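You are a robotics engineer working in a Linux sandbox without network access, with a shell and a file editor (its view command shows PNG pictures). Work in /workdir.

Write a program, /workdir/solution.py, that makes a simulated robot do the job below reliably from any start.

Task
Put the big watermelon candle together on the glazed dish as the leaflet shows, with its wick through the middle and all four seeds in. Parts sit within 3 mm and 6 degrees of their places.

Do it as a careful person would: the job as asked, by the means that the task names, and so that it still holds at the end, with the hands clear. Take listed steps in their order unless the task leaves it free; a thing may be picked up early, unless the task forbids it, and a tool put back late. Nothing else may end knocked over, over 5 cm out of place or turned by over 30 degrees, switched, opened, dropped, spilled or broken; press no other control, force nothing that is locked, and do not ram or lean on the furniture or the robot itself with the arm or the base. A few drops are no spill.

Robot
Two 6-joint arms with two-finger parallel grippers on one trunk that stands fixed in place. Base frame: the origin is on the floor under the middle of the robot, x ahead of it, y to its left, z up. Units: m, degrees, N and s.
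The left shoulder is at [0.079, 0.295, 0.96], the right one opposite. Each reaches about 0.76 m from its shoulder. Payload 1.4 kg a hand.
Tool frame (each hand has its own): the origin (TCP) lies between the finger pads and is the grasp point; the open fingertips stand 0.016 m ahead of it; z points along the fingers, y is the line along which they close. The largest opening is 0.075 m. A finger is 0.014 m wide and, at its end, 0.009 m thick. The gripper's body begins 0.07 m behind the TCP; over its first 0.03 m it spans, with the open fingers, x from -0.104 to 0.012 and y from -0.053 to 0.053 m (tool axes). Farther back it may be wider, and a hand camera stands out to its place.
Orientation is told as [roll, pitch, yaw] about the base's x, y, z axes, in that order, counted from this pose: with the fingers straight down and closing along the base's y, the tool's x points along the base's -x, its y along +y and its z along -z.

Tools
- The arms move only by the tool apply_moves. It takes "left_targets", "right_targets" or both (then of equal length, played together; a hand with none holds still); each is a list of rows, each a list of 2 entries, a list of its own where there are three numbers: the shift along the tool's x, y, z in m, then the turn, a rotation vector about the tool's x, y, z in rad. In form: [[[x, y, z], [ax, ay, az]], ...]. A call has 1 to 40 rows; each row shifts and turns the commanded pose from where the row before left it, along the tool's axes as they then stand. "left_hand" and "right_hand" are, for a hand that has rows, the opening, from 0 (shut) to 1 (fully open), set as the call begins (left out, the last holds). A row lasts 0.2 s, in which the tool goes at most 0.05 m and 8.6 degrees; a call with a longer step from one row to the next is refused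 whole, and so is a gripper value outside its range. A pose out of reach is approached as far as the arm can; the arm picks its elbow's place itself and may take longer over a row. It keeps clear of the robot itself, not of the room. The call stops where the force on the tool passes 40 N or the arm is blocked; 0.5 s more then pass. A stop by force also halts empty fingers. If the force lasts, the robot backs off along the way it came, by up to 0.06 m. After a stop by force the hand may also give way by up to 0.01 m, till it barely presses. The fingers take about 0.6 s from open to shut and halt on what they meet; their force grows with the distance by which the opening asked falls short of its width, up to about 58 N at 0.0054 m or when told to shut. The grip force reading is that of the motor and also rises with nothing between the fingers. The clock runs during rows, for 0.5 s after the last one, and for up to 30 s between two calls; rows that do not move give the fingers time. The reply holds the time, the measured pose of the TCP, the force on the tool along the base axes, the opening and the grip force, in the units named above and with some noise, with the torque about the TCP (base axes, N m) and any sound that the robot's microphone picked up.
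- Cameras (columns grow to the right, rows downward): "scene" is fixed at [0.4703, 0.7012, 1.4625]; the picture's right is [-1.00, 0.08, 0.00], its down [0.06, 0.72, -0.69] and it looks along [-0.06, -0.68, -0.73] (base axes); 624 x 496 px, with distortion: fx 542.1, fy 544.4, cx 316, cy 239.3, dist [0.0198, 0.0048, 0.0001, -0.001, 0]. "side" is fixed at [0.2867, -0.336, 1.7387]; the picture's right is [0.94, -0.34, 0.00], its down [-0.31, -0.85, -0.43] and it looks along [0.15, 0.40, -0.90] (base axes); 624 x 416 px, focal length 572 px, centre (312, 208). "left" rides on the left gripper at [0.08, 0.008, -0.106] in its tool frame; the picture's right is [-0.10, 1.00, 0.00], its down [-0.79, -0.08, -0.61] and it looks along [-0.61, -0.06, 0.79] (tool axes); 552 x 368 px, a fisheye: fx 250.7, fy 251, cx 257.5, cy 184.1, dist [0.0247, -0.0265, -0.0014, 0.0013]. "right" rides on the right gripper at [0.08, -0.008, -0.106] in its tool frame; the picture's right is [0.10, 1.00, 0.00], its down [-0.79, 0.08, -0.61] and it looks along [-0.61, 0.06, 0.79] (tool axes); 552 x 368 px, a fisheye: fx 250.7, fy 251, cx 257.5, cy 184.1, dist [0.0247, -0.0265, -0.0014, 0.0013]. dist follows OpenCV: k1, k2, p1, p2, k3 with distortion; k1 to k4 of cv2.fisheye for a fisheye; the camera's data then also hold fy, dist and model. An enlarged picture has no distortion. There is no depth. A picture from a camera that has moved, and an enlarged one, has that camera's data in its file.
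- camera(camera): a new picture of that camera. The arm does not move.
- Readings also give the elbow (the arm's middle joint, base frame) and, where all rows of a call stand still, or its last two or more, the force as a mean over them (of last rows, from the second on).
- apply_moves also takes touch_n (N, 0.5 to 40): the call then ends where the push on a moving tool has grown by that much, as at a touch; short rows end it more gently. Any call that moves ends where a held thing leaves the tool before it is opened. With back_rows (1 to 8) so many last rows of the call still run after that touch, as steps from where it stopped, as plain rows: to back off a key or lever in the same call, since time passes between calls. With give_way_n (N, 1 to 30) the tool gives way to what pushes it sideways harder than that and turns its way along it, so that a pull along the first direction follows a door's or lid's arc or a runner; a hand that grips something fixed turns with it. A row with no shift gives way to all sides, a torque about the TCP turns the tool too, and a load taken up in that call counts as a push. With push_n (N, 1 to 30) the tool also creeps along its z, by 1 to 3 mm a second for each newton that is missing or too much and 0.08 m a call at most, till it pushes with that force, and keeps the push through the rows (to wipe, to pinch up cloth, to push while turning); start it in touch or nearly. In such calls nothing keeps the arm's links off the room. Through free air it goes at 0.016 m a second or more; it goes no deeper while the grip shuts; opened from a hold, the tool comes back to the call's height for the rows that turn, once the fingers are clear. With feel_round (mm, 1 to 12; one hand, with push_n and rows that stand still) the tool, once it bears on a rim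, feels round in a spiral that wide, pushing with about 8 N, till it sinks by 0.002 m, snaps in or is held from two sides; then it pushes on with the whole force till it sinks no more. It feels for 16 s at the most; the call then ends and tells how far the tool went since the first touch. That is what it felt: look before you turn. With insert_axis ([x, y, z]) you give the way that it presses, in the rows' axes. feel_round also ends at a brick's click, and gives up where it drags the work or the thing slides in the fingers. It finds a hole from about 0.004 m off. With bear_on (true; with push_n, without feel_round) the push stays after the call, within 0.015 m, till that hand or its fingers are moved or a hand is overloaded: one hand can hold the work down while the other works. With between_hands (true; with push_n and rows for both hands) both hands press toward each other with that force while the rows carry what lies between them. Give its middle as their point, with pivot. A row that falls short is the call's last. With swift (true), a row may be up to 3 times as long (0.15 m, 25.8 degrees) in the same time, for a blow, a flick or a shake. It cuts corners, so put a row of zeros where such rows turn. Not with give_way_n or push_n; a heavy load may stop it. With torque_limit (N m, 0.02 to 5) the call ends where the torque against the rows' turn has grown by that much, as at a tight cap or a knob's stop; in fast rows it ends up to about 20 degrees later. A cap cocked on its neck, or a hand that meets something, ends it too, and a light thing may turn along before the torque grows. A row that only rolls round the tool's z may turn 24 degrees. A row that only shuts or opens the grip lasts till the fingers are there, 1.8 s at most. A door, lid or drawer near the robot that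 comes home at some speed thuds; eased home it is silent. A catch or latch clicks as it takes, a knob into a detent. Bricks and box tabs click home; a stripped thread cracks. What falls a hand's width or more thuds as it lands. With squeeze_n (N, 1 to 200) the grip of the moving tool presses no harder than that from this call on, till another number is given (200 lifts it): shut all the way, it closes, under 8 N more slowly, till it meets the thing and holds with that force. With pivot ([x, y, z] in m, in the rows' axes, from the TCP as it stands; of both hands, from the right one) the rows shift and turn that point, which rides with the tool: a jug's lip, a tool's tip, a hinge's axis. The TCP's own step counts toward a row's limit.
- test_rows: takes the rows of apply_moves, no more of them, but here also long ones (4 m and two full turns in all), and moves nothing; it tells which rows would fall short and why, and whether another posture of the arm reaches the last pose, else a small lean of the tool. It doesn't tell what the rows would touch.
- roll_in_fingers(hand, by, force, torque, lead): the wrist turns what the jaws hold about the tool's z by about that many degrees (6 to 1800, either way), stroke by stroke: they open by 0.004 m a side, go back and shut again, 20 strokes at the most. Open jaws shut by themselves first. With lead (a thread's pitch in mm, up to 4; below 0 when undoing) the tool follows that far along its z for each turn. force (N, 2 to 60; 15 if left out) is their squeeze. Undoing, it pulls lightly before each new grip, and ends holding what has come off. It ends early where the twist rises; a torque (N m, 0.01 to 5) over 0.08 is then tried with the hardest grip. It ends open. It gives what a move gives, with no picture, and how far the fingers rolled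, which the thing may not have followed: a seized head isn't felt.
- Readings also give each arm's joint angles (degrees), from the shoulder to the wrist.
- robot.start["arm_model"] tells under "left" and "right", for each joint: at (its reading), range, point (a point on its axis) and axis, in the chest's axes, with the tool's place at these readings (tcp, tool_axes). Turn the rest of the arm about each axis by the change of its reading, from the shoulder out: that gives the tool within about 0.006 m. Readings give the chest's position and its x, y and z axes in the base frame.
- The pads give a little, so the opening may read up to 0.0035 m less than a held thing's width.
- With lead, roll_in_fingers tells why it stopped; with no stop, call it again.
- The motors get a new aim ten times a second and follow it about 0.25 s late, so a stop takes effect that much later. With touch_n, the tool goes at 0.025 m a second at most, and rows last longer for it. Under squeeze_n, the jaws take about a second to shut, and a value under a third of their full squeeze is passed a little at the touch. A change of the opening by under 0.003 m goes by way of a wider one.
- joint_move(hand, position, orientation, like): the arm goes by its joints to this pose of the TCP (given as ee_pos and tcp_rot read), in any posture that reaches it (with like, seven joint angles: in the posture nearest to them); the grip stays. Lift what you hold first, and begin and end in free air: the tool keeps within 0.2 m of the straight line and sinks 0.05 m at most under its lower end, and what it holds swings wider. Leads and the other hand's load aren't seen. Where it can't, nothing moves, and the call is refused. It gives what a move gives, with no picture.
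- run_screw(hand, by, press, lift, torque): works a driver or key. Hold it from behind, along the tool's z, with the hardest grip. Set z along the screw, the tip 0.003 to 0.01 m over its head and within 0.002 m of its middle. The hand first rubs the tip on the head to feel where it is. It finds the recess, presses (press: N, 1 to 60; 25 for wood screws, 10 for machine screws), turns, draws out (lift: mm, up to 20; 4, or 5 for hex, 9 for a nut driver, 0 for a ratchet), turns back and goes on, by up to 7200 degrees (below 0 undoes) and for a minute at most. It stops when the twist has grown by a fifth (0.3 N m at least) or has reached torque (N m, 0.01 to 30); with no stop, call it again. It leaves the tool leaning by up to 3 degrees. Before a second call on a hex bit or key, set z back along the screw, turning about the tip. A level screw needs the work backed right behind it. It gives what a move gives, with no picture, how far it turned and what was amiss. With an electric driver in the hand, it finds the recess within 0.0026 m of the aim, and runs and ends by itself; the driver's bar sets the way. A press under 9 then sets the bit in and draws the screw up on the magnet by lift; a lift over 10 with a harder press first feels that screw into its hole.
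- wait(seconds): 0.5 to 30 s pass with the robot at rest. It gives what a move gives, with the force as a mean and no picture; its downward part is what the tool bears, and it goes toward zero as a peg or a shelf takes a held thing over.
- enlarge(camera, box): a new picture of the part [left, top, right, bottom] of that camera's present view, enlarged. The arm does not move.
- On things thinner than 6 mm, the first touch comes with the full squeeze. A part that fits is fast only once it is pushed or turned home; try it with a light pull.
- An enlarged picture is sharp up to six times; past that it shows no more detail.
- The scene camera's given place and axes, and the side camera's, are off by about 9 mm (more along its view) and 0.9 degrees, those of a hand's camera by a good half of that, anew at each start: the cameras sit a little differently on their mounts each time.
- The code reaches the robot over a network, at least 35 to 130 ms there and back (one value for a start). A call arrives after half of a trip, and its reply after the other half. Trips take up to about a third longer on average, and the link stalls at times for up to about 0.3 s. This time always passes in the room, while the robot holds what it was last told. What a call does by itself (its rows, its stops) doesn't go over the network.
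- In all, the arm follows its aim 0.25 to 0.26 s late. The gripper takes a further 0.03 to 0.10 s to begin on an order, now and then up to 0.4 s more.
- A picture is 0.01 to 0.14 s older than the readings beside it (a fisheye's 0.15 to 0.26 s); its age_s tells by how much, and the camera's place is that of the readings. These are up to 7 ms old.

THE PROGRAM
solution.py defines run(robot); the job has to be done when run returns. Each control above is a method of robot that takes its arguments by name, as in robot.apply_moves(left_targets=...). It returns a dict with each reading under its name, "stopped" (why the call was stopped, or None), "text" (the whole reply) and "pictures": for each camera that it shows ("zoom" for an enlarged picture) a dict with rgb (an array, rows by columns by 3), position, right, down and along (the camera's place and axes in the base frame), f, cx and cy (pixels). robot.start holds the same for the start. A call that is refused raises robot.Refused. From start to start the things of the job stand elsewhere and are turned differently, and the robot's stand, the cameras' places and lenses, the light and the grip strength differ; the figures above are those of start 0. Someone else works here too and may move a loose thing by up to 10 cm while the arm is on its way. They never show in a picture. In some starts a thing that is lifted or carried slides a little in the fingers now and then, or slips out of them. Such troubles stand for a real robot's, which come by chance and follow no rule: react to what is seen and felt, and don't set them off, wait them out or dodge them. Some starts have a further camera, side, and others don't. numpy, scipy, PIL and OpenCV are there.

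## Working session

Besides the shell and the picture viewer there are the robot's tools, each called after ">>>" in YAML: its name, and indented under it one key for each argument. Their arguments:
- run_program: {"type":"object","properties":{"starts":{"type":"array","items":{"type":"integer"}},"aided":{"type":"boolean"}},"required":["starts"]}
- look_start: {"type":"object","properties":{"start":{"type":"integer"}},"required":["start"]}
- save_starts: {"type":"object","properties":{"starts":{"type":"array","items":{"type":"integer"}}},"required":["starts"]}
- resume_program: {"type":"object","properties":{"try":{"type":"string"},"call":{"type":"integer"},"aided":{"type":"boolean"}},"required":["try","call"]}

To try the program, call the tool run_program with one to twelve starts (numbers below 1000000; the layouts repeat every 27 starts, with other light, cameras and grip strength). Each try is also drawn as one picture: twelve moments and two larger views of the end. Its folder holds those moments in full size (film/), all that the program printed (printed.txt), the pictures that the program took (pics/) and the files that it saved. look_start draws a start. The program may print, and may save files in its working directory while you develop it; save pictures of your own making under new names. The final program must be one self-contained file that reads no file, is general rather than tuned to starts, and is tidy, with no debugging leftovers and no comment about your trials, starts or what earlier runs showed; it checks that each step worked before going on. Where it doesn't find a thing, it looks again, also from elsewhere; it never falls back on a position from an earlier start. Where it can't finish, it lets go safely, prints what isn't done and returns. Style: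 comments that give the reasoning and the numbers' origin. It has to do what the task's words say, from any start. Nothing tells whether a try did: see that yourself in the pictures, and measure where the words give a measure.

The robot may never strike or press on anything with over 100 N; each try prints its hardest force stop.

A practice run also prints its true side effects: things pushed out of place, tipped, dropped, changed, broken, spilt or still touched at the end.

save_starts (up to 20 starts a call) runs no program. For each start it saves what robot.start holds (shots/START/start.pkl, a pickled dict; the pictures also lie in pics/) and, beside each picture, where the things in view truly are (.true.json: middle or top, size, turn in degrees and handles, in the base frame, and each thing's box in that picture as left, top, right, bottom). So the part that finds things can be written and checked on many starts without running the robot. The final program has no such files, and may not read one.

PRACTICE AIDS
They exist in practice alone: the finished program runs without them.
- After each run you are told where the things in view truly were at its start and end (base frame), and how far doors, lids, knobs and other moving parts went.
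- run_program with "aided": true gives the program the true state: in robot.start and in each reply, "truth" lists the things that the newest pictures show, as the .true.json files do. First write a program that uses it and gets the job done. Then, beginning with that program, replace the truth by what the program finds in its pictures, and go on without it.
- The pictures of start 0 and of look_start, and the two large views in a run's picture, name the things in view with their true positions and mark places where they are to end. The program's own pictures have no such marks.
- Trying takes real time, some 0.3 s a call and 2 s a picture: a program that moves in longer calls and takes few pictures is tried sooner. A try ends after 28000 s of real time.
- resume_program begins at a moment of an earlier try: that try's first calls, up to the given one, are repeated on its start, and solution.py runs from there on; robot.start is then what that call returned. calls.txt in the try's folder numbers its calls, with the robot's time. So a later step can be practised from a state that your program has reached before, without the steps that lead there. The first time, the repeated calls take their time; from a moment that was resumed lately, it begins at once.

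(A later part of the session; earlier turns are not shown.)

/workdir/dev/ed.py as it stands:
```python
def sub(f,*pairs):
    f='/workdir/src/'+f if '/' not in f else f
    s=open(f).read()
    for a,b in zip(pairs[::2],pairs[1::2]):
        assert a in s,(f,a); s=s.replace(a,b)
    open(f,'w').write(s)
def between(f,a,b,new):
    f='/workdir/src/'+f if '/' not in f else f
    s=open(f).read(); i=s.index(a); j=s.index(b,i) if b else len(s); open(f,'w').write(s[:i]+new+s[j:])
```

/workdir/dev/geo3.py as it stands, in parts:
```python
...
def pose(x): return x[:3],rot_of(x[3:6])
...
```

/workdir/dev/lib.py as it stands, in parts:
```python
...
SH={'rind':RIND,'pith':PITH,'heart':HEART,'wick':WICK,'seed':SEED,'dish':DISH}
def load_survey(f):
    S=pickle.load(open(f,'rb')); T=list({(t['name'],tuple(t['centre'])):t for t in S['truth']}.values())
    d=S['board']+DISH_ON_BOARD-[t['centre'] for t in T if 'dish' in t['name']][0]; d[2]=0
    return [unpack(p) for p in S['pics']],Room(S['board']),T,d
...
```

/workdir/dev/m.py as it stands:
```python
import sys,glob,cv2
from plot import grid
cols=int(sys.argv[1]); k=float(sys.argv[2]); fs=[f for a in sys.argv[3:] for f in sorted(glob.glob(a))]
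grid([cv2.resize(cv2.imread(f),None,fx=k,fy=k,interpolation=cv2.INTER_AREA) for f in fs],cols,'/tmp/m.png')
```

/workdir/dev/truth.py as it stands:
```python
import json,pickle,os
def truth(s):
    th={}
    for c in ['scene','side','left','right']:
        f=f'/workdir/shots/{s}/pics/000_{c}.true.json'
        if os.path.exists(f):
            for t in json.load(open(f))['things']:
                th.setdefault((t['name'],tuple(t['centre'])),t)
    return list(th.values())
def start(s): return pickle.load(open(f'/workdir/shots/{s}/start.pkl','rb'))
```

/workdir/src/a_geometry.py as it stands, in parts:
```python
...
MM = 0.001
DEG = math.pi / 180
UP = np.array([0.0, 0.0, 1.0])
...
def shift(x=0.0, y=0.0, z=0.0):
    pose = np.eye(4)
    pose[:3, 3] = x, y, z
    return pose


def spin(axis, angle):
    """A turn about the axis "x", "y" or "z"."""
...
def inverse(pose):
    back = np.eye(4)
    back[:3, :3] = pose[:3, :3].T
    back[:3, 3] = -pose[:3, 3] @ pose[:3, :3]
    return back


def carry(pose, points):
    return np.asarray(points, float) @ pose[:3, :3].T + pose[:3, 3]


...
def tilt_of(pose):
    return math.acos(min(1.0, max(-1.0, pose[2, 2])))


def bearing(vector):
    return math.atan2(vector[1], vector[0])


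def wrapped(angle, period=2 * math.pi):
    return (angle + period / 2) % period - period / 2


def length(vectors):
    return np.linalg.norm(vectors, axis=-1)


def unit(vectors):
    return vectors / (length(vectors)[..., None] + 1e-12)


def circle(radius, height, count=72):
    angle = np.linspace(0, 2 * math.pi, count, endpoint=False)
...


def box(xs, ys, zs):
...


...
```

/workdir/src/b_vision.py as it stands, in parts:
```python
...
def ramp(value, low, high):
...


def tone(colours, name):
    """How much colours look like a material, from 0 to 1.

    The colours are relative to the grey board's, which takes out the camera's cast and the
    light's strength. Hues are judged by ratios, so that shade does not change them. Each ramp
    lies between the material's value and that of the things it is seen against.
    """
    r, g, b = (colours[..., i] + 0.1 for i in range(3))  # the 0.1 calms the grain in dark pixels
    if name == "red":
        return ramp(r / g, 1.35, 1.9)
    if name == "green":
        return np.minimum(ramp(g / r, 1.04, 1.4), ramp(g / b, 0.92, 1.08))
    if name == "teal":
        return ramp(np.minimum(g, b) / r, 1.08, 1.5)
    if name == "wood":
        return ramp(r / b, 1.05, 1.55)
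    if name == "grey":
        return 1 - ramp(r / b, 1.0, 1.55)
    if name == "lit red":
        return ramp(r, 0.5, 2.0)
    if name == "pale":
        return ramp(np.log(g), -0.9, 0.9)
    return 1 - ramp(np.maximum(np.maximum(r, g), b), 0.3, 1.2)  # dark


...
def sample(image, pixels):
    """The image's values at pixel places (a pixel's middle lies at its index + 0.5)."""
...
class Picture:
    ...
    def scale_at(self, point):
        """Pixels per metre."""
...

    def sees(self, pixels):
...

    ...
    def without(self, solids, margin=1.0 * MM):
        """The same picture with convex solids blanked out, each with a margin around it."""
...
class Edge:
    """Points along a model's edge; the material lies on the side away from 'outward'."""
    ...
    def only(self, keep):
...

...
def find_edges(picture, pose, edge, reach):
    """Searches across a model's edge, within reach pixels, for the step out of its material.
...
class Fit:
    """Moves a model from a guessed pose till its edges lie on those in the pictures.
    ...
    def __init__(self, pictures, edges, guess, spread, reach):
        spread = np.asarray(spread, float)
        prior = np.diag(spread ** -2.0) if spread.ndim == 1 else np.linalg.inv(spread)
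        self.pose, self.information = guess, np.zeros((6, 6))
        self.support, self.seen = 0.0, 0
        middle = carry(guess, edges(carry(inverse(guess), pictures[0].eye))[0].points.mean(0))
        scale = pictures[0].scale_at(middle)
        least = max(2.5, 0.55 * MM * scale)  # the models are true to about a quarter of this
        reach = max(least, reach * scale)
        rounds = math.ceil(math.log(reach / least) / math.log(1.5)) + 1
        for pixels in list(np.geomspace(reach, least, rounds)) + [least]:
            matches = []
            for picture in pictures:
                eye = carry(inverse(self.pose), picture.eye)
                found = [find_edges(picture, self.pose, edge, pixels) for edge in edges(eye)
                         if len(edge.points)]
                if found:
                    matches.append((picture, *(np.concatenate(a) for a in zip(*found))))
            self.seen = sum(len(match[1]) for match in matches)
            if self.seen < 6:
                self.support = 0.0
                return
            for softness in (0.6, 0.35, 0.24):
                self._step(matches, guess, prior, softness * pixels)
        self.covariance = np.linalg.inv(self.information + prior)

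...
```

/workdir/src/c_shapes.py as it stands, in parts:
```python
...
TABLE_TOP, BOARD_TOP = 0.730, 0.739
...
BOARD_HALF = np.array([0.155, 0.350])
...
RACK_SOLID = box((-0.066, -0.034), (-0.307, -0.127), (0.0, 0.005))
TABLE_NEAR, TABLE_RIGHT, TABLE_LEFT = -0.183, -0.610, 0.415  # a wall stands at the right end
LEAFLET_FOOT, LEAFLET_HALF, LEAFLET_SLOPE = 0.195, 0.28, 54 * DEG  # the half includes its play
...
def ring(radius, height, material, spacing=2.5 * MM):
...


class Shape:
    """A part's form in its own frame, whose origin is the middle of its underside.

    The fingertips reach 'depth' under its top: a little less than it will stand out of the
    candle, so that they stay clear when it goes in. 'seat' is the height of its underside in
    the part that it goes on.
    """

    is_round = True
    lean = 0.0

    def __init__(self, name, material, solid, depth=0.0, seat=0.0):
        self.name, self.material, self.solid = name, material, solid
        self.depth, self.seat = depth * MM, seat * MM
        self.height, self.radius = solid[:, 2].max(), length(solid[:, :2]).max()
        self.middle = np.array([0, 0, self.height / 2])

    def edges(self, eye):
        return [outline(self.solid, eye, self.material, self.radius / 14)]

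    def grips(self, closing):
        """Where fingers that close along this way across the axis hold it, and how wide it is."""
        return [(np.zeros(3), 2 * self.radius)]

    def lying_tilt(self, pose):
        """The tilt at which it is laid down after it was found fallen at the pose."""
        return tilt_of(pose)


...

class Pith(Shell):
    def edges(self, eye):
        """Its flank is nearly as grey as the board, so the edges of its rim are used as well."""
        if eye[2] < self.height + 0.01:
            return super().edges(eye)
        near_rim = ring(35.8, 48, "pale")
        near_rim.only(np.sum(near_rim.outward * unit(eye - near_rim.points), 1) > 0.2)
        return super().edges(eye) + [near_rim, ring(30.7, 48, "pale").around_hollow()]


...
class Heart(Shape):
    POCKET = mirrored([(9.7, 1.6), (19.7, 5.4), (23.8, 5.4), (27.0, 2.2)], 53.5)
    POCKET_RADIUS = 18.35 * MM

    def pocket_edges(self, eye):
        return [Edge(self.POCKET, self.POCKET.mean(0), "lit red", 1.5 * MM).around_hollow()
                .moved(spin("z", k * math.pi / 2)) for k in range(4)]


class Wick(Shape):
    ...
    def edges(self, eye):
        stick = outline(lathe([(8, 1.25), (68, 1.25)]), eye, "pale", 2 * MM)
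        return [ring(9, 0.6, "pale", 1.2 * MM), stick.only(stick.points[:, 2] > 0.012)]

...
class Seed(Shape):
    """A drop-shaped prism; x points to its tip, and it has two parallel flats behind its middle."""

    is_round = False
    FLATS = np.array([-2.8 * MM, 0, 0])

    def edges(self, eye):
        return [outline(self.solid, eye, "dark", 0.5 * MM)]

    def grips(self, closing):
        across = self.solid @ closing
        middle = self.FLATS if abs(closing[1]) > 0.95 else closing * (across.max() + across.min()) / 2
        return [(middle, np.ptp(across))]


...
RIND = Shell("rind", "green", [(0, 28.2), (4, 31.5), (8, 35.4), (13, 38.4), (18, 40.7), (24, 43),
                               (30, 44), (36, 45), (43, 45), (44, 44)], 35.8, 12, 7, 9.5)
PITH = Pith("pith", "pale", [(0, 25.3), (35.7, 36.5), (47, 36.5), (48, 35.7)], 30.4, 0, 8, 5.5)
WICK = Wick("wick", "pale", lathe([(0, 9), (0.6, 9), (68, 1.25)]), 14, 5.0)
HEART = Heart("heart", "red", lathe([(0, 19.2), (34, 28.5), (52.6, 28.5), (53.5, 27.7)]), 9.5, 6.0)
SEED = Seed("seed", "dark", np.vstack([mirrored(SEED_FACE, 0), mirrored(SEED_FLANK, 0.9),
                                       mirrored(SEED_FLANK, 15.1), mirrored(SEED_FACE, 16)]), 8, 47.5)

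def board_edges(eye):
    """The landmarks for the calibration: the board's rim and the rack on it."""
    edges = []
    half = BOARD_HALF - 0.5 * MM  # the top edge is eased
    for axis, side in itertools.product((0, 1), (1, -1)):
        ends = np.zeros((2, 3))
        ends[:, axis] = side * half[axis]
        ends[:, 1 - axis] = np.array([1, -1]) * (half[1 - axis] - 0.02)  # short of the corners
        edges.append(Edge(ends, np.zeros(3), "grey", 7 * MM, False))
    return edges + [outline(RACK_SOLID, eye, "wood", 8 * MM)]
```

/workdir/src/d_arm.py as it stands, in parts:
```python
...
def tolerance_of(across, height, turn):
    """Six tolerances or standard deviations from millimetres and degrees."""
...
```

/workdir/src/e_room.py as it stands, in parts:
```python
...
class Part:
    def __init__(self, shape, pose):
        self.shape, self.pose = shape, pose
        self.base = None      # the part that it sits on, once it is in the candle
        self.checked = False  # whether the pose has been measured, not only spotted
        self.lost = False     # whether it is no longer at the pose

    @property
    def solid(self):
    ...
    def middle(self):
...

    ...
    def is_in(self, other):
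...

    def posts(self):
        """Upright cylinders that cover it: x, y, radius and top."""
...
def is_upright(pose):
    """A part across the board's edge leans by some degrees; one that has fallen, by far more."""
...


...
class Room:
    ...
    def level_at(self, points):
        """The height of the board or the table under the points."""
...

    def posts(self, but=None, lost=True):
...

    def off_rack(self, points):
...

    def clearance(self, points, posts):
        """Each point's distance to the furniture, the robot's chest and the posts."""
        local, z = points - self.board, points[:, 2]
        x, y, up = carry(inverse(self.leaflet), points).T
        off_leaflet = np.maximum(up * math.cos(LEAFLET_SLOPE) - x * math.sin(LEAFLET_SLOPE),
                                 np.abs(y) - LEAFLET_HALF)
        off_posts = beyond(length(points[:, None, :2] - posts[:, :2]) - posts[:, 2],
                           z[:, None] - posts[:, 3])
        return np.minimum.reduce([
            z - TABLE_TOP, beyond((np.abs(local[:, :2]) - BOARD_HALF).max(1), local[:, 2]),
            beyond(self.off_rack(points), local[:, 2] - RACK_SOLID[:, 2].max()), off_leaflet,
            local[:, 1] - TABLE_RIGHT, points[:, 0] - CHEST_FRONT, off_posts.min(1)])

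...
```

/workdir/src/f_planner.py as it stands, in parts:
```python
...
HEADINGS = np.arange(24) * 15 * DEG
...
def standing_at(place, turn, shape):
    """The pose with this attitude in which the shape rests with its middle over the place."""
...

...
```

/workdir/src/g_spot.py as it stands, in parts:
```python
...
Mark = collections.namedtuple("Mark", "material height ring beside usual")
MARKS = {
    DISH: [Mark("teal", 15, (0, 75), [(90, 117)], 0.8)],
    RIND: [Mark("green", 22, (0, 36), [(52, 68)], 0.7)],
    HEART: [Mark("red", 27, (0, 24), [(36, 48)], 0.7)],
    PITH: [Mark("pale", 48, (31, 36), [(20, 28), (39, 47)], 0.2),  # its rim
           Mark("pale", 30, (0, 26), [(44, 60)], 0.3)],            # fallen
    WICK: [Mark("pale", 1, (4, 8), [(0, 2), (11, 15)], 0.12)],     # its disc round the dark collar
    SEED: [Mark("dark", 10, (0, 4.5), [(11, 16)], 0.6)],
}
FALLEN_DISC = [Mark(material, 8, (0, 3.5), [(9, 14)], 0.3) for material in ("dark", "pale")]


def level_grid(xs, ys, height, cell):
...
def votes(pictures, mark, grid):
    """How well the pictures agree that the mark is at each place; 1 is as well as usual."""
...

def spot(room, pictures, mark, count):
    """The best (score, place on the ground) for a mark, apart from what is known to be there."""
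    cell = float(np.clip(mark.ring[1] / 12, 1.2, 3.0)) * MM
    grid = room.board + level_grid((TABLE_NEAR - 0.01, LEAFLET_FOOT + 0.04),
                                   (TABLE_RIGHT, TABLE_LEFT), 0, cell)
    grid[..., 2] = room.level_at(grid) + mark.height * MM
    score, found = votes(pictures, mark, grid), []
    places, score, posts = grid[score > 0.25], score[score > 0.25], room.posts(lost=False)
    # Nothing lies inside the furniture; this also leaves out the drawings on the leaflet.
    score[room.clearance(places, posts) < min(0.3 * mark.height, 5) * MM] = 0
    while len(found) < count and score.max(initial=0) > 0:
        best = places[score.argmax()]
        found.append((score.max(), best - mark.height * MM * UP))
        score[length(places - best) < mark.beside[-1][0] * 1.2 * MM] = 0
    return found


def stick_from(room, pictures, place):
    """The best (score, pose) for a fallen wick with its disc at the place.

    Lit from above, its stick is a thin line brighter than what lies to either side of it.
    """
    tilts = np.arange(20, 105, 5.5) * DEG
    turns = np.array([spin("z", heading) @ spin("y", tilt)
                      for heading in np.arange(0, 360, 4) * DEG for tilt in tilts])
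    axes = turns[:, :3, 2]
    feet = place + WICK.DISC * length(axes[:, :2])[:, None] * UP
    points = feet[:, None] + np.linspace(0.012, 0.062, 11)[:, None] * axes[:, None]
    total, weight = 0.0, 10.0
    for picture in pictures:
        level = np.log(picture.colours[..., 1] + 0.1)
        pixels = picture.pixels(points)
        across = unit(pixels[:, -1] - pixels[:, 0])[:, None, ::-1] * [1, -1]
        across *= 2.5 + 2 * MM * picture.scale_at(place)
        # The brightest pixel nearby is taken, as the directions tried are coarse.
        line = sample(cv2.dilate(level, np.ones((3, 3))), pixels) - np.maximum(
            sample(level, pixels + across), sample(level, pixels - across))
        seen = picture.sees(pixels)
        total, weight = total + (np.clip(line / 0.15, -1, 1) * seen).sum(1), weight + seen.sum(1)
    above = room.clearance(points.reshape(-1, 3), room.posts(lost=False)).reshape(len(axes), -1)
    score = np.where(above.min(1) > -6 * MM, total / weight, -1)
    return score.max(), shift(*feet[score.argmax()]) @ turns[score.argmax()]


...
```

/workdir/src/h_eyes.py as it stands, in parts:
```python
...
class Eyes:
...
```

```bash
cd /workdir/dev; python3 - <<'EOF'
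from ed import *
# ---- shapes
sub('c_shapes.py','''    is_round = True
    lean = 0.0
''','''    is_round = True
    lean = 0.0
    fallen = ()  # the attitudes in which it can lie on its side
''','''class Pith(Shell):
''','''class Pith(Shell):
    fallen = (spin("y", 72.6 * DEG),)  # on its cone

''','''    POCKET_RADIUS = 18.35 * MM
''','''    POCKET_RADIUS = 18.35 * MM
    fallen = (spin("y", 74.7 * DEG),)  # on its cone
''','''ring(9, 0.6, "pale", 1.2 * MM)''','''ring(8.8, 0.6, "pale", 1.2 * MM)''',
'''    FLATS = np.array([-2.8 * MM, 0, 0])
''','''    FLATS = np.array([-2.8 * MM, 0, 0])
    # On a long flank, a flat, a bevel or its end, by the bearings of these faces.
    fallen = tuple(spin("y", 90 * DEG) @ spin("z", -face * DEG) for face in (69.4, 90, 135, 180))
''','30.4, 0, 8, 5.5)','30.4, 0, 8, 7.0)','14, 5.0)','14, 6.0)','9.5, 6.0)','9.5, 6.5)',
'''def board_edges(eye):''','''def leaflet_edges(eye):
    """Where the table's wood ends at the leaflet's foot."""
    return [Edge([[0, -0.15, 0], [0, 0.15, 0]], [-1.0, 0, 0], "wood", 5 * MM, False)]


def board_edges(eye):''')
# ---- spotting
between('g_spot.py','def spot(room','def stick_from','''def spot(room, pictures, mark, count):
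    """The best (score, place on the ground) for a mark, apart from what is known to be there."""
    cell = float(np.clip(mark.ring[1] / 12, 1.2, 3.0)) * MM
    grid = room.board + level_grid((TABLE_NEAR - 0.01, LEAFLET_FOOT + 0.04),
                                   (TABLE_RIGHT, TABLE_LEFT), 0, cell)
    grid[..., 2] = room.level_at(grid) + mark.height * MM
    score, found = votes(pictures, mark, grid), []
    places, score = grid[score > FAINT], score[score > FAINT]
    # Nothing lies inside the furniture; this also leaves out the drawings on the leaflet.
    score[room.clearance(places, room.posts(lost=False)) < min(0.3 * mark.height, 3) * MM] = 0
    if mark.material == "dark":  # the rack's holes are dark even with no seed in them
        score[room.off_rack(places) < 0] -= 0.35
    while len(found) < count and score.max(initial=0) > FAINT:
        best = places[score.argmax()]
        found.append((score.max(), best - mark.height * MM * UP))
        score[length(places - best) < mark.beside[-1][0] * 1.2 * MM] = 0
    return found


''')
between('g_spot.py','def stick_from',None,'''def fallen_wicks(room, place):
    """The poses in which a wick comes to rest that tips over with its disc at the place."""
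    heading, tilt = np.meshgrid(np.arange(0, 360, 3) * DEG, np.arange(15, 110, 1.5) * DEG, indexing="ij")
    axes = np.stack([np.sin(tilt) * np.cos(heading), np.sin(tilt) * np.sin(heading), np.cos(tilt)], -1)
    feet = place + WICK.DISC * np.sin(tilt)[..., None] * UP
    points = feet[:, :, None] + np.linspace(0.018, WICK.height, 6)[:, None] * axes[:, :, None]
    room_left = room.clearance(points.reshape(-1, 3), room.posts(lost=False)).reshape(points.shape[:-1])
    touch = (room_left.min(-1) < WICK.STICK + 0.5 * MM).argmax(1)
    return np.array([shift(*feet[i, j]) @ spin("z", heading[i, j]) @ spin("y", tilt[i, j])
                     for i, j in enumerate(touch)])


def stick_votes(pictures, poses):
    """Lit from above, a fallen wick is a thin line that is brighter than both its sides."""
    points = poses[:, None, :3, 3] + np.linspace(0.010, 0.064, 19)[:, None] * poses[:, None, :3, 2]
    total, weight = 0.0, 15.0
    for picture in pictures:
        level, pixels = np.log(picture.colours[..., 1] + 0.1), picture.pixels(points)
        across = unit(pixels[:, -1] - pixels[:, 0])[:, None, ::-1] * [1, -1]
        across *= 2.5 + 2 * MM * picture.scale_at(points[0, 0])
        # The brightest pixel nearby is taken, as the poses are only rough.
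        line = sample(cv2.dilate(level, np.ones((3, 3))), pixels) - np.maximum(
            sample(level, pixels + across), sample(level, pixels - across))
        seen = picture.sees(pixels)
        total, weight = total + (np.clip(line / 0.15, -1, 1) * seen).sum(1), weight + seen.sum(1)
    return total / weight


def candidates(room, pictures, shape):
    """Rough poses at which the pictures may show a loose part of this shape, the best first."""
    solids = [part.solid for part in room.parts if part is not room.dish and not part.lost]
    pictures = [picture.without(solids) for picture in pictures]
    found = [(score, shift(*place)) for mark in MARKS[shape]
             for score, place in spot(room, pictures, mark, 6 if shape is SEED else 2)]
    if shape is WICK and all(score < 0.8 for score, _ in found):
        lines = [picture.without(room.bright_lines()) for picture in pictures]
        for score, place in (each for mark in FALLEN_DISC for each in spot(room, pictures, mark, 6)):
            poses = fallen_wicks(room, place)
            scores = stick_votes(lines, poses) * min(1.0, score + 0.3)
            found.append((0.8 * scores.max(), poses[scores.argmax()]))
    return [(pose, round(score, 2)) for score, pose in sorted(found, key=lambda pair: -pair[0]) if score > FAINT]


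''')
sub('g_spot.py','Mark("dark", 10,','Mark("dark", 9,','''for material in ("dark", "pale")]
''','''for material in ("dark", "pale")]
FAINT = 0.25  # of the usual contrast: below this a mark is not worth a closer look
''')
sub('e_room.py','''    def clearance(self, points, posts):''','''    def bright_lines(self):
        """Solids round the furniture's edges that shine like a wick."""
        (x, y), thin = BOARD_HALF, np.array([-2.5, 2.5]) * MM
        rim = [box(side * x + thin, (low, low + y / 2), thin) for side in (1, -1)
               for low in np.arange(-2, 2) * y / 2]
        rim += [box((-x, x), side * y + thin, thin) for side in (1, -1)]
        foot = [box((-0.002, 0.008), (low, low + 0.14), (0, 0.008)) for low in np.arange(-2, 2) * 0.14]
        return ([solid + self.board for solid in rim + [RACK_SOLID]]
                + [carry(self.leaflet, solid) for solid in foot])

    def clearance(self, points, posts):''')
# ---- eyes
between('h_eyes.py','    # Parts\n',None,'''    def find_leaflet(self, pictures):
        """Where its foot runs decides how near to it a part can be taken."""
        room = self.room
        nearest = sorted(pictures, key=lambda picture: length(picture.eye - room.leaflet[:3, 3]))
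        fit = Fit([self.unhidden(picture, room.dish) for picture in nearest[:8]], leaflet_edges,
                  room.leaflet, np.array([12 * MM] + [1e-5] * 4 + [2 * DEG]), 22 * MM)
        # If it is not made out, it is taken to be as near as it may be.
        room.leaflet = fit.pose if fit.support > 0.5 else shift(x=-0.02) @ room.leaflet

    # Parts

    def unhidden(self, picture, part):
        """The picture without the other parts that may stand in front of this one."""
        solids = []
        for other in self.room.parts:
            if other is part or other is self.room.dish or other.lost or part.is_in(other):
                continue
            solid = other.solid
            if other.base is not None:  # only what stands out of its base
                solid[:, 2] = np.maximum(solid[:, 2], other.base.top)
            nearer = length(other.middle - picture.eye) < length(part.middle - picture.eye)
            if (part is self.room.dish or solid[:, 2].min() > part.middle[2]
                    or nearer and other.top > part.pose[2, 3] + 8 * MM):
                solids.append(solid)
        return picture.without(solids)

    def fit(self, part, picture, spread, reach, guess=None):
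        """Fits a part to a picture, starting from where it is believed to be."""
        shape, guess = part.shape, part.pose if guess is None else guess
        cover = -math.inf  # the height up to which it is sunk in something
        if part.base is not None and (shape, part.base.shape) != (WICK, PITH):
            cover = part.base.top
        elif shape is SEED and is_upright(guess) and self.room.off_rack(guess[:3, 3]) < 0:
            cover = BOARD_TOP + RACK_SOLID[:, 2].max()

        def edges(eye):
            found = shape.edges(eye) + (shape.pocket_edges() if part.pockets_known else [])
            found = [edge.only(carry(guess, edge.points)[:, 2] > cover + 1.5 * MM) for edge in found]
            return [edge for edge in found if len(edge.points)]

        return Fit([self.unhidden(picture, part)], edges, guess, spread, reach)

    @staticmethod
    def at_rest(part, across, turn=6.0):
        """How far a part that stands or lies may be from where it is believed to be."""
        upright = is_upright(part.pose)
        if upright and part.shape.is_round and not part.pockets_known:
            turn = 0.01  # nothing shows it
        return np.append(tolerance_of(across, 0.6, 0.5 if upright else 1.2)[:5], turn * DEG)

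    def _guesses(self, part):
        """The ways in which a spotted part may stand or lie; the usual ones come first."""
        shape, place = part.shape, part.middle
        place[2] = self.room.level_at(place)
        turns = [spin("z", heading) for heading in HEADINGS[::2]]
        if shape is WICK and not is_upright(part.pose):
            return [[part.pose @ shift(z=along * MM) for along in (0, -5, 5)]]
        upright = [standing_at(place, turn, shape) for turn in turns[:1 if shape.is_round else None]]
        return [upright] + [[standing_at(place, turn @ attitude, shape) for turn in turns]
                            for attitude in shape.fallen]

    def recognise(self, part, picture):
        """Tells whether a spotted part is there, and measures how it stands or lies."""
        shape, best = part.shape, None
        part.pockets_known = False
        for rank, guesses in enumerate(self._guesses(part)):
            for guess in guesses:
                spread = self.at_rest(Part(shape, guess), 8, 15)
                fit = self.fit(part, picture, spread, min(0.025, 3 * MM + 0.4 * shape.radius), guess)
                fit.support -= 0.04 * min(rank, 2)
                if fit.seen >= 30 and (best is None or fit.support > best.support):
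                    best = fit
            if best is not None and best.support > 0.85:
                break
        if best is None or best.support < 0.68:
            return False
        part.pose, part.checked = best.pose, True
        if shape is HEART and is_upright(part.pose):
            self.find_pockets(part, picture)
        return True

    def find_pockets(self, heart, picture):
        """Turns the heart's pose so that its four pockets lie where the picture is darkest."""
        picture = self.unhidden(picture, heart)
        points = np.stack([circle(radius * MM, HEART.height) for radius in (17, 19, 21, 23)])
        pixels = picture.pixels(carry(heart.pose, points))
        red, seen = sample(picture.colours, pixels)[..., 0], picture.sees(pixels)
        if seen.mean() > 0.5:
            waves = np.exp(4j * np.arctan2(points[..., 1], points[..., 0]))[seen]
            heart.pose = heart.pose @ spin("z", np.angle(np.sum((red[seen].mean() - red[seen]) * waves)) / 4)
            heart.pockets_known = True

    def is_gone(self, part, picture):
        """Whether a wide picture has a good view of a standing part's place, and shows it empty."""
        mark, place = MARKS[part.shape][0], part.pose[:3, 3]
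        picture = self.unhidden(picture, part)
        half, ray = mark.beside[-1][1] * MM + 0.004, part.middle - picture.eye
        grid = level_grid((-half, half), (-half, half), mark.height * MM, half / 20) + place
        if (not is_upright(part.pose) or length(ray) > 0.3 or ray[2] > -0.7 * length(ray)
                or picture.sees(picture.pixels(grid)).mean() < 0.9):
            return False
        return votes([picture], mark, grid)[16:25, 16:25].max() < 0.1


''')
sub('c_shapes.py','def pocket_edges(self, eye)','def pocket_edges(self)')
sub('e_room.py','''        self.lost = False     # whether it is no longer at the pose
''','''        self.lost = False     # whether it is no longer at the pose
        self.pockets_known = False
''')
sub('b_vision.py','''        middle = carry(guess, edges(carry(inverse(guess), pictures[0].eye))[0].points.mean(0))
        scale = pictures[0].scale_at(middle)
''','''        self.covariance = np.linalg.inv(prior)
        first = edges(carry(inverse(guess), pictures[0].eye))
        if not first:
            return
        scale = pictures[0].scale_at(carry(guess, first[0].points.mean(0)))
''','''                found = [find_edges(picture, self.pose, edge, pixels) for edge in edges(eye)
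                         if len(edge.points)]
''','''                found = [find_edges(picture, self.pose, edge, pixels) for edge in edges(eye)]
''')
EOF
cat > det.py <<'EOF'
from lib import *
import time
for s in sys.argv[1:]:
    pics, room, T, d = load_survey(f'sv/{s}.pkl'); t0 = time.time(); txt = s; eyes=Eyes(room)
    for sh in (RIND, HEART, PITH, SEED, WICK):
        if sh is SEED:
            eyes.find_leaflet(pics); L=[t for t in T if 'leaflet' in t['name']][0]
            txt+=f" | leaf {(L['centre'][0]+d[0]-room.leaflet[0,3])/MM:.0f} {bearing(room.leaflet[:,0])/DEG-90-L['yaw']:.1f}"
        c = candidates(room, pics, sh); ts = [t['centre'] + d for t in T if sh.name in t['name']]
        err=lambda p:f"{min(99, min(length((carry(p,sh.middle) - t)) for t in ts) / MM):.0f}"+(f'/{tilt_of(p)/DEG:.0f}' if tilt_of(p)>.1 else '')
        txt += f' | {sh.name} ' + ' '.join(f"{v:.2f}:"+err(p) for p, v in c[:5 if sh is SEED else 3 if sh is WICK else 1])
        for p,v in c[:4 if sh is SEED else 1]: room.parts.append(Part(sh, p))
        if sh.radius>.02:
            part=room.parts[-1]; views=sorted([p for p in pics if p.sees(p.pixels(part.solid)).mean()>.9],key=lambda p:length(p.eye-part.middle))
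            for p in views[:2]:
                q=Part(sh,part.pose); room.parts[-1]=q; ok=eyes.recognise(q,p); txt+=' >'+(err(q.pose) if ok else 'no')
                if ok and q.pockets_known: txt+=f"({wrapped(bearing(q.pose[:,0])-([t['yaw'] for t in T if 'heart' in t['name']][0]+45)*DEG,math.pi/2)/DEG:.0f})"
    txt+=' gone '+str([(q.shape.name,n) for q in room.parts[1:] for n in [sum(eyes.is_gone(q,p) for p in pics)] if n])
    txt+=' empty '+str([sum(eyes.is_gone(Part(q.shape,shift(x=.05)@q.pose),p) for p in pics) for q in room.parts[1:]])
    print(txt, f'{time.time() - t0:.0f}s',flush=True)
EOF
export OMP_NUM_THREADS=1; (python3 det.py 9 14 22 0 16 > /tmp/a.txt &  python3 det.py 1 3 8 11 23; wait; cat /tmp/a.txt)
```

```text
1 | rind 1.09:12 >2 >1 | heart 0.91:3 >1(1) >2(0) | pith 1.16:1 >1 >1 | leaf 90 0.3 | seed 1.02:3 0.98:1 0.79:1 0.55:1 0.44:99 | wick 0.76:1 0.25:99/86 gone [] empty [0, 0, 0, np.int64(1), np.int64(3), np.int64(0), np.int64(0), np.int64(1)] 24s
3 | rind 0.94:5 >0 >2 | heart 0.94:4 >1(1) >2(0) | pith 1.05:1 >2 >2 | leaf 90 0.3 | seed 0.99:3 0.91:1 0.78:2 0.72:3 0.47:99 | wick 1.17:1 0.26:13 gone [] empty [0, 0, np.int64(1), 0, np.int64(3), np.int64(1), np.int64(3), 0] 15s
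8 | rind 1.15:13 >1 >1 | heart 0.91:5 >2(0) >2(1) | pith 0.88:1 >2 >2 | leaf 89 -0.3 | seed 1.10:2 1.07:1 1.00:1 0.71:3 0.45:99 | wick 0.62:1 gone [] empty [0, 0, np.int64(1), np.int64(2), np.int64(2), np.int64(2), np.int64(1), 0] 20s
11 | rind 0.97:5 >1 >1 | heart 1.13:3 >1(0) >2(0) | pith 1.16:2 >2 >1 | leaf 90 -0.2 | seed 1.04:4 1.01:2 0.95:1 0.91:2 0.49:14 | wick 1.15:1 0.28:99 gone [] empty [0, 0, 0, np.int64(2), 0, np.int64(3), 0, np.int64(1)] 13s
23 | rind 0.96:7 >1 >1 | heart 1.10:5 >2(0) >2(1) | pith 1.07:1 >2 >2 | leaf 90 0.4 | seed 1.21:2 1.11:1 1.00:2 0.82:0 0.45:99 | wick 1.10:0 0.39:99 gone [] empty [0, 0, np.int64(0), np.int64(2), np.int64(2), np.int64(2), np.int64(2), np.int64(1)] 13s
9 | rind 1.07:13 >1 >1 | heart 1.09:4 >1(0) >1(1) | pith 1.19:1 >2 >1 | leaf 91 0.1 | seed 1.18:2 0.90:1 0.88:2 0.86:3 0.62:66 | wick 0.41:8/69 0.36:41 0.34:99 gone [] empty [0, 0, 0, 0, np.int64(2), np.int64(2), np.int64(2), 0] 19s
14 | rind 1.07:9 >1 >1 | heart 1.06:7 >2/75 >1/73 | pith 1.12:1 >1 >2 | leaf 89 -0.3 | seed 1.01:1 0.99:4 0.95:4 0.94:1 0.37:99 | wick 0.95:0 gone [] empty [0, 0, 0, np.int64(3), np.int64(1), 0, np.int64(2), 0] 15s
22 | rind 1.05:11 >2 >1 | heart 0.89:24 >2(1) >2(0) | pith 0.99:1 >2 >3 | leaf 88 0.4 | seed 1.08:3 1.01:1 0.98:1 0.78:10 0.42:50 | wick 0.34:0 0.31:62/98 0.30:68/98 gone [] empty [0, 0, np.int64(0), 0, np.int64(0), np.int64(2), 0, 0] 23s
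0 | rind 0.87:9 >1 >1 | heart 0.86:6 >1(1) >1(0) | pith 0.98:0 >3 >2 | leaf 87 0.1 | seed 0.87:3 0.85:2 0.76:2 0.76:1 0.44:99 | wick 0.91:1 gone [] empty [0, 0, np.int64(1), np.int64(1), np.int64(3), np.int64(2), np.int64(2), np.int64(1)] 13s
16 | rind 0.97:4 >1 >3 | heart 0.95:5 >1(-0) >3(-0) | pith 1.14:1 >2 >2 | leaf 89 0.3 | seed 1.15:2 0.91:2 0.83:3 0.61:2 0.48:99 | wick 1.05:1 0.30:99 gone [] empty [0, 0, 0, np.int64(1), np.int64(2), np.int64(2), np.int64(3), np.int64(4)] 13s
```

```bash
cd /workdir/dev; cat > t5.py <<'EOF'
from lib import *
import lib
_t=tone
def tone2(c,name):
    r,g,b=(c[...,i]+.1 for i in range(3))
    if name=='s1': return ramp(np.log(b),-.9,.9)
    if name=='s2': return ramp(np.log(b)+1.5*np.clip(np.log(b/r),-.05,.2),-.9,1.1)
    return _t(c,name)
lib.tone=tone2
for s in sys.argv[1:]:
    pics, room, T, d = load_survey(f'sv/{s}.pkl'); txt=s
    room.parts+=[Part(SH[k],shift(*t['centre']+d)@shift(z=-SH[k].height/2)) for t in T for k in ('rind','pith','heart','seed') if k in t['name']]
    Eyes(room).find_leaflet(pics); w=[t['centre']+d for t in T if 'wick' in t['name']][0]
    if s in('9','3'):
        for sl in (52,54,56):
          out=[]
          for off in (-4,-2,0,2,4,6,8):
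            u,y=np.meshgrid(np.arange(.03,.10,.001),np.arange(-.15,.15,.001)); P=carry(room.leaflet,np.stack([off*MM+u*math.cos(sl*DEG),y,u*math.sin(sl*DEG)],-1)); st=[]
            for p in pics:
                px=p.pixels(P); c=sample(p.colours,px)[...,0]; c[~p.sees(px)]=np.nan; st.append(c)
            st=np.array(st); out.append(np.nanmean(np.abs(st-np.nanmedian(st,0))))
          print(sl,np.round(np.array(out)*100,1))
    if s=='9':
        ax=np.array([math.sin(54*DEG),0,math.cos(54*DEG)]); print('top clearance',room.clearance(np.array([w+.034*ax,w-.034*ax]),room.posts())/MM, room.leaflet[:3,3]); continue
    pics=[p.without([q.solid for q in room.parts[1:]]) for p in pics]
    for m in (Mark("s1",1,(4,8),[(0,2),(11,15)],.12),Mark("s2",1,(4,8),[(0,2),(11,15)],.12),Mark("s2",1,(3.5,8),[(11,15)],.17)):
        txt+=' | '+' '.join(f"{v:.2f}:{min(99,length((p-w)[:2])/MM):.0f}" for v,p in spot(room,pics,m,3))
    print(txt,flush=True)
EOF
export OMP_NUM_THREADS=1; (python3 -W ignore t5.py 9 22 0 16 > /tmp/a.txt &  python3 -W ignore t5.py 1 3 8 23; wait; cat /tmp/a.txt)
```

```text
1 | 0.87:1 | 0.98:1 0.25:99 | 0.94:1 0.52:99 0.47:99
52 [19.  19.6 20.2 20.8 21.3 21.9 22.4]
54 [18.1 18.8 19.4 20.  20.6 21.2 21.7]
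56 [17.2 17.9 18.6 19.2 19.8 20.4 21. ]
3 | 1.21:1 0.27:13 | 1.20:1 0.28:13 0.28:99 | 1.20:1 0.57:99 0.55:99
8 | 0.74:1 | 0.85:1 0.31:99 | 0.91:2 0.62:99 0.60:99
23 | 1.14:0 0.47:99 0.31:99 | 1.19:0 0.41:99 0.29:99 | 1.19:1 0.66:99 0.50:99
52 [15.5 16.2 16.9 17.6 18.2 18.8 19.4]
54 [14.4 15.2 16.  16.7 17.4 18.  18.6]
56 [13.3 14.2 15.  15.8 16.5 17.2 17.8]
top clearance [14.11  7.02] [0.69 0.03 0.73]
22 | 0.50:0 | 0.82:0 | 0.66:0 0.59:99 0.59:99
0 | 0.94:1 | 0.93:1 0.25:99 | 1.06:3 0.60:99 0.60:99
16 | 1.12:1 0.37:99 | 1.16:1 0.33:99 | 1.16:1 0.61:99 0.52:99
```

```bash
cd /workdir/dev; python3 - <<'EOF'
from ed import *
sub('b_vision.py','''    return 1 - ramp(np.maximum(np''','''    if name == "steel":  # bright and a little blue
        return ramp(np.log(b) + 1.5 * np.clip(np.log(b / r), -0.05, 0.2), -0.9, 1.1)
    return 1 - ramp(np.maximum(np''')
sub('g_spot.py','[Mark("pale", 1, (4, 8), [(0, 2), (11, 15)], 0.12)], ','[Mark("steel", 1, (4, 8), [(0, 2), (11, 15)], 0.12)],','all(score < 0.8 for','all(score < 0.65 for')
sub('h_eyes.py','length(ray) > 0.3 or','length(ray) > 0.33 or','.mean() < 0.9)','.mean() < 0.75)')
EOF
cat > t5.py <<'EOF'
from lib import *
ims=[]
for s in sys.argv[1:]:
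    pics, room, T, d = load_survey(f'sv/{s}.pkl'); Eyes(room).find_leaflet(pics); print([t for t in T if 'leaflet' in t['name']][0],room.leaflet[:3,3])
    out=[]
    for z in (.012,.025,.04,.06,.08,.11,.14):
        best=[]
        for x in np.arange(-.02,.12,.002):
            u,y=np.meshgrid(np.arange(-.008,.008,.001),np.arange(-.15,.15,.001)); P=carry(room.leaflet,np.stack([x+u*.5,y,z+u*.87],-1)); st=[]
            for p in pics:
                px=p.pixels(P); c=sample(p.colours,px); c=np.log(c+.1); c=c[...,0]-c[...,1]; c[~p.sees(px)]=np.nan; st.append(c)
            st=np.array(st); best.append((np.nanmean(np.abs(st-np.nanmedian(st,0)))/np.nanstd(np.nanmedian(st,0)),x))
        out.append((z,round(min(best)[1],3),round(min(best)[0],2)))
    print([tuple(map(float,o)) for o in out])
EOF
OMP_NUM_THREADS=1 python3 -W ignore t5.py 9 3; python3 m.py 2 1 ../shots/9/pics/000_scene.png ../shots/9/pics/000_side.png
```

```text
{'name': 'melon leaflet', 'centre': [0.777, 0.051, 0.863], 'size': [0.42, 0.193, 0.265], 'yaw': -92.0, 'tilt': 0, 'foot_top_z': [0.73, 0.995]} [0.69 0.03 0.73]
[(0.012, 0.002, 0.2199999988079071), (0.025, 0.004, 0.07000000029802322), (0.04, 0.012, 0.05999999865889549), (0.06, 0.024, 0.07000000029802322), (0.08, 0.036, 0.05999999865889549), (0.11, 0.058, 0.05999999865889549), (0.14, 0.07, 0.03999999910593033)]
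{'name': 'melon leaflet', 'centre': [0.72, 0.08, 0.863], 'size': [0.42, 0.193, 0.265], 'yaw': -90.0, 'tilt': 0, 'foot_top_z': [0.73, 0.995]} [0.63 0.08 0.73]
[(0.012, -0.02, 0.3499999940395355), (0.025, 0.004, 0.09000000357627869), (0.04, 0.012, 0.05000000074505806), (0.06, 0.024, 0.07000000029802322), (0.08, 0.034, 0.07000000029802322), (0.11, 0.054, 0.05999999865889549), (0.14, 0.068, 0.05999999865889549)]
```

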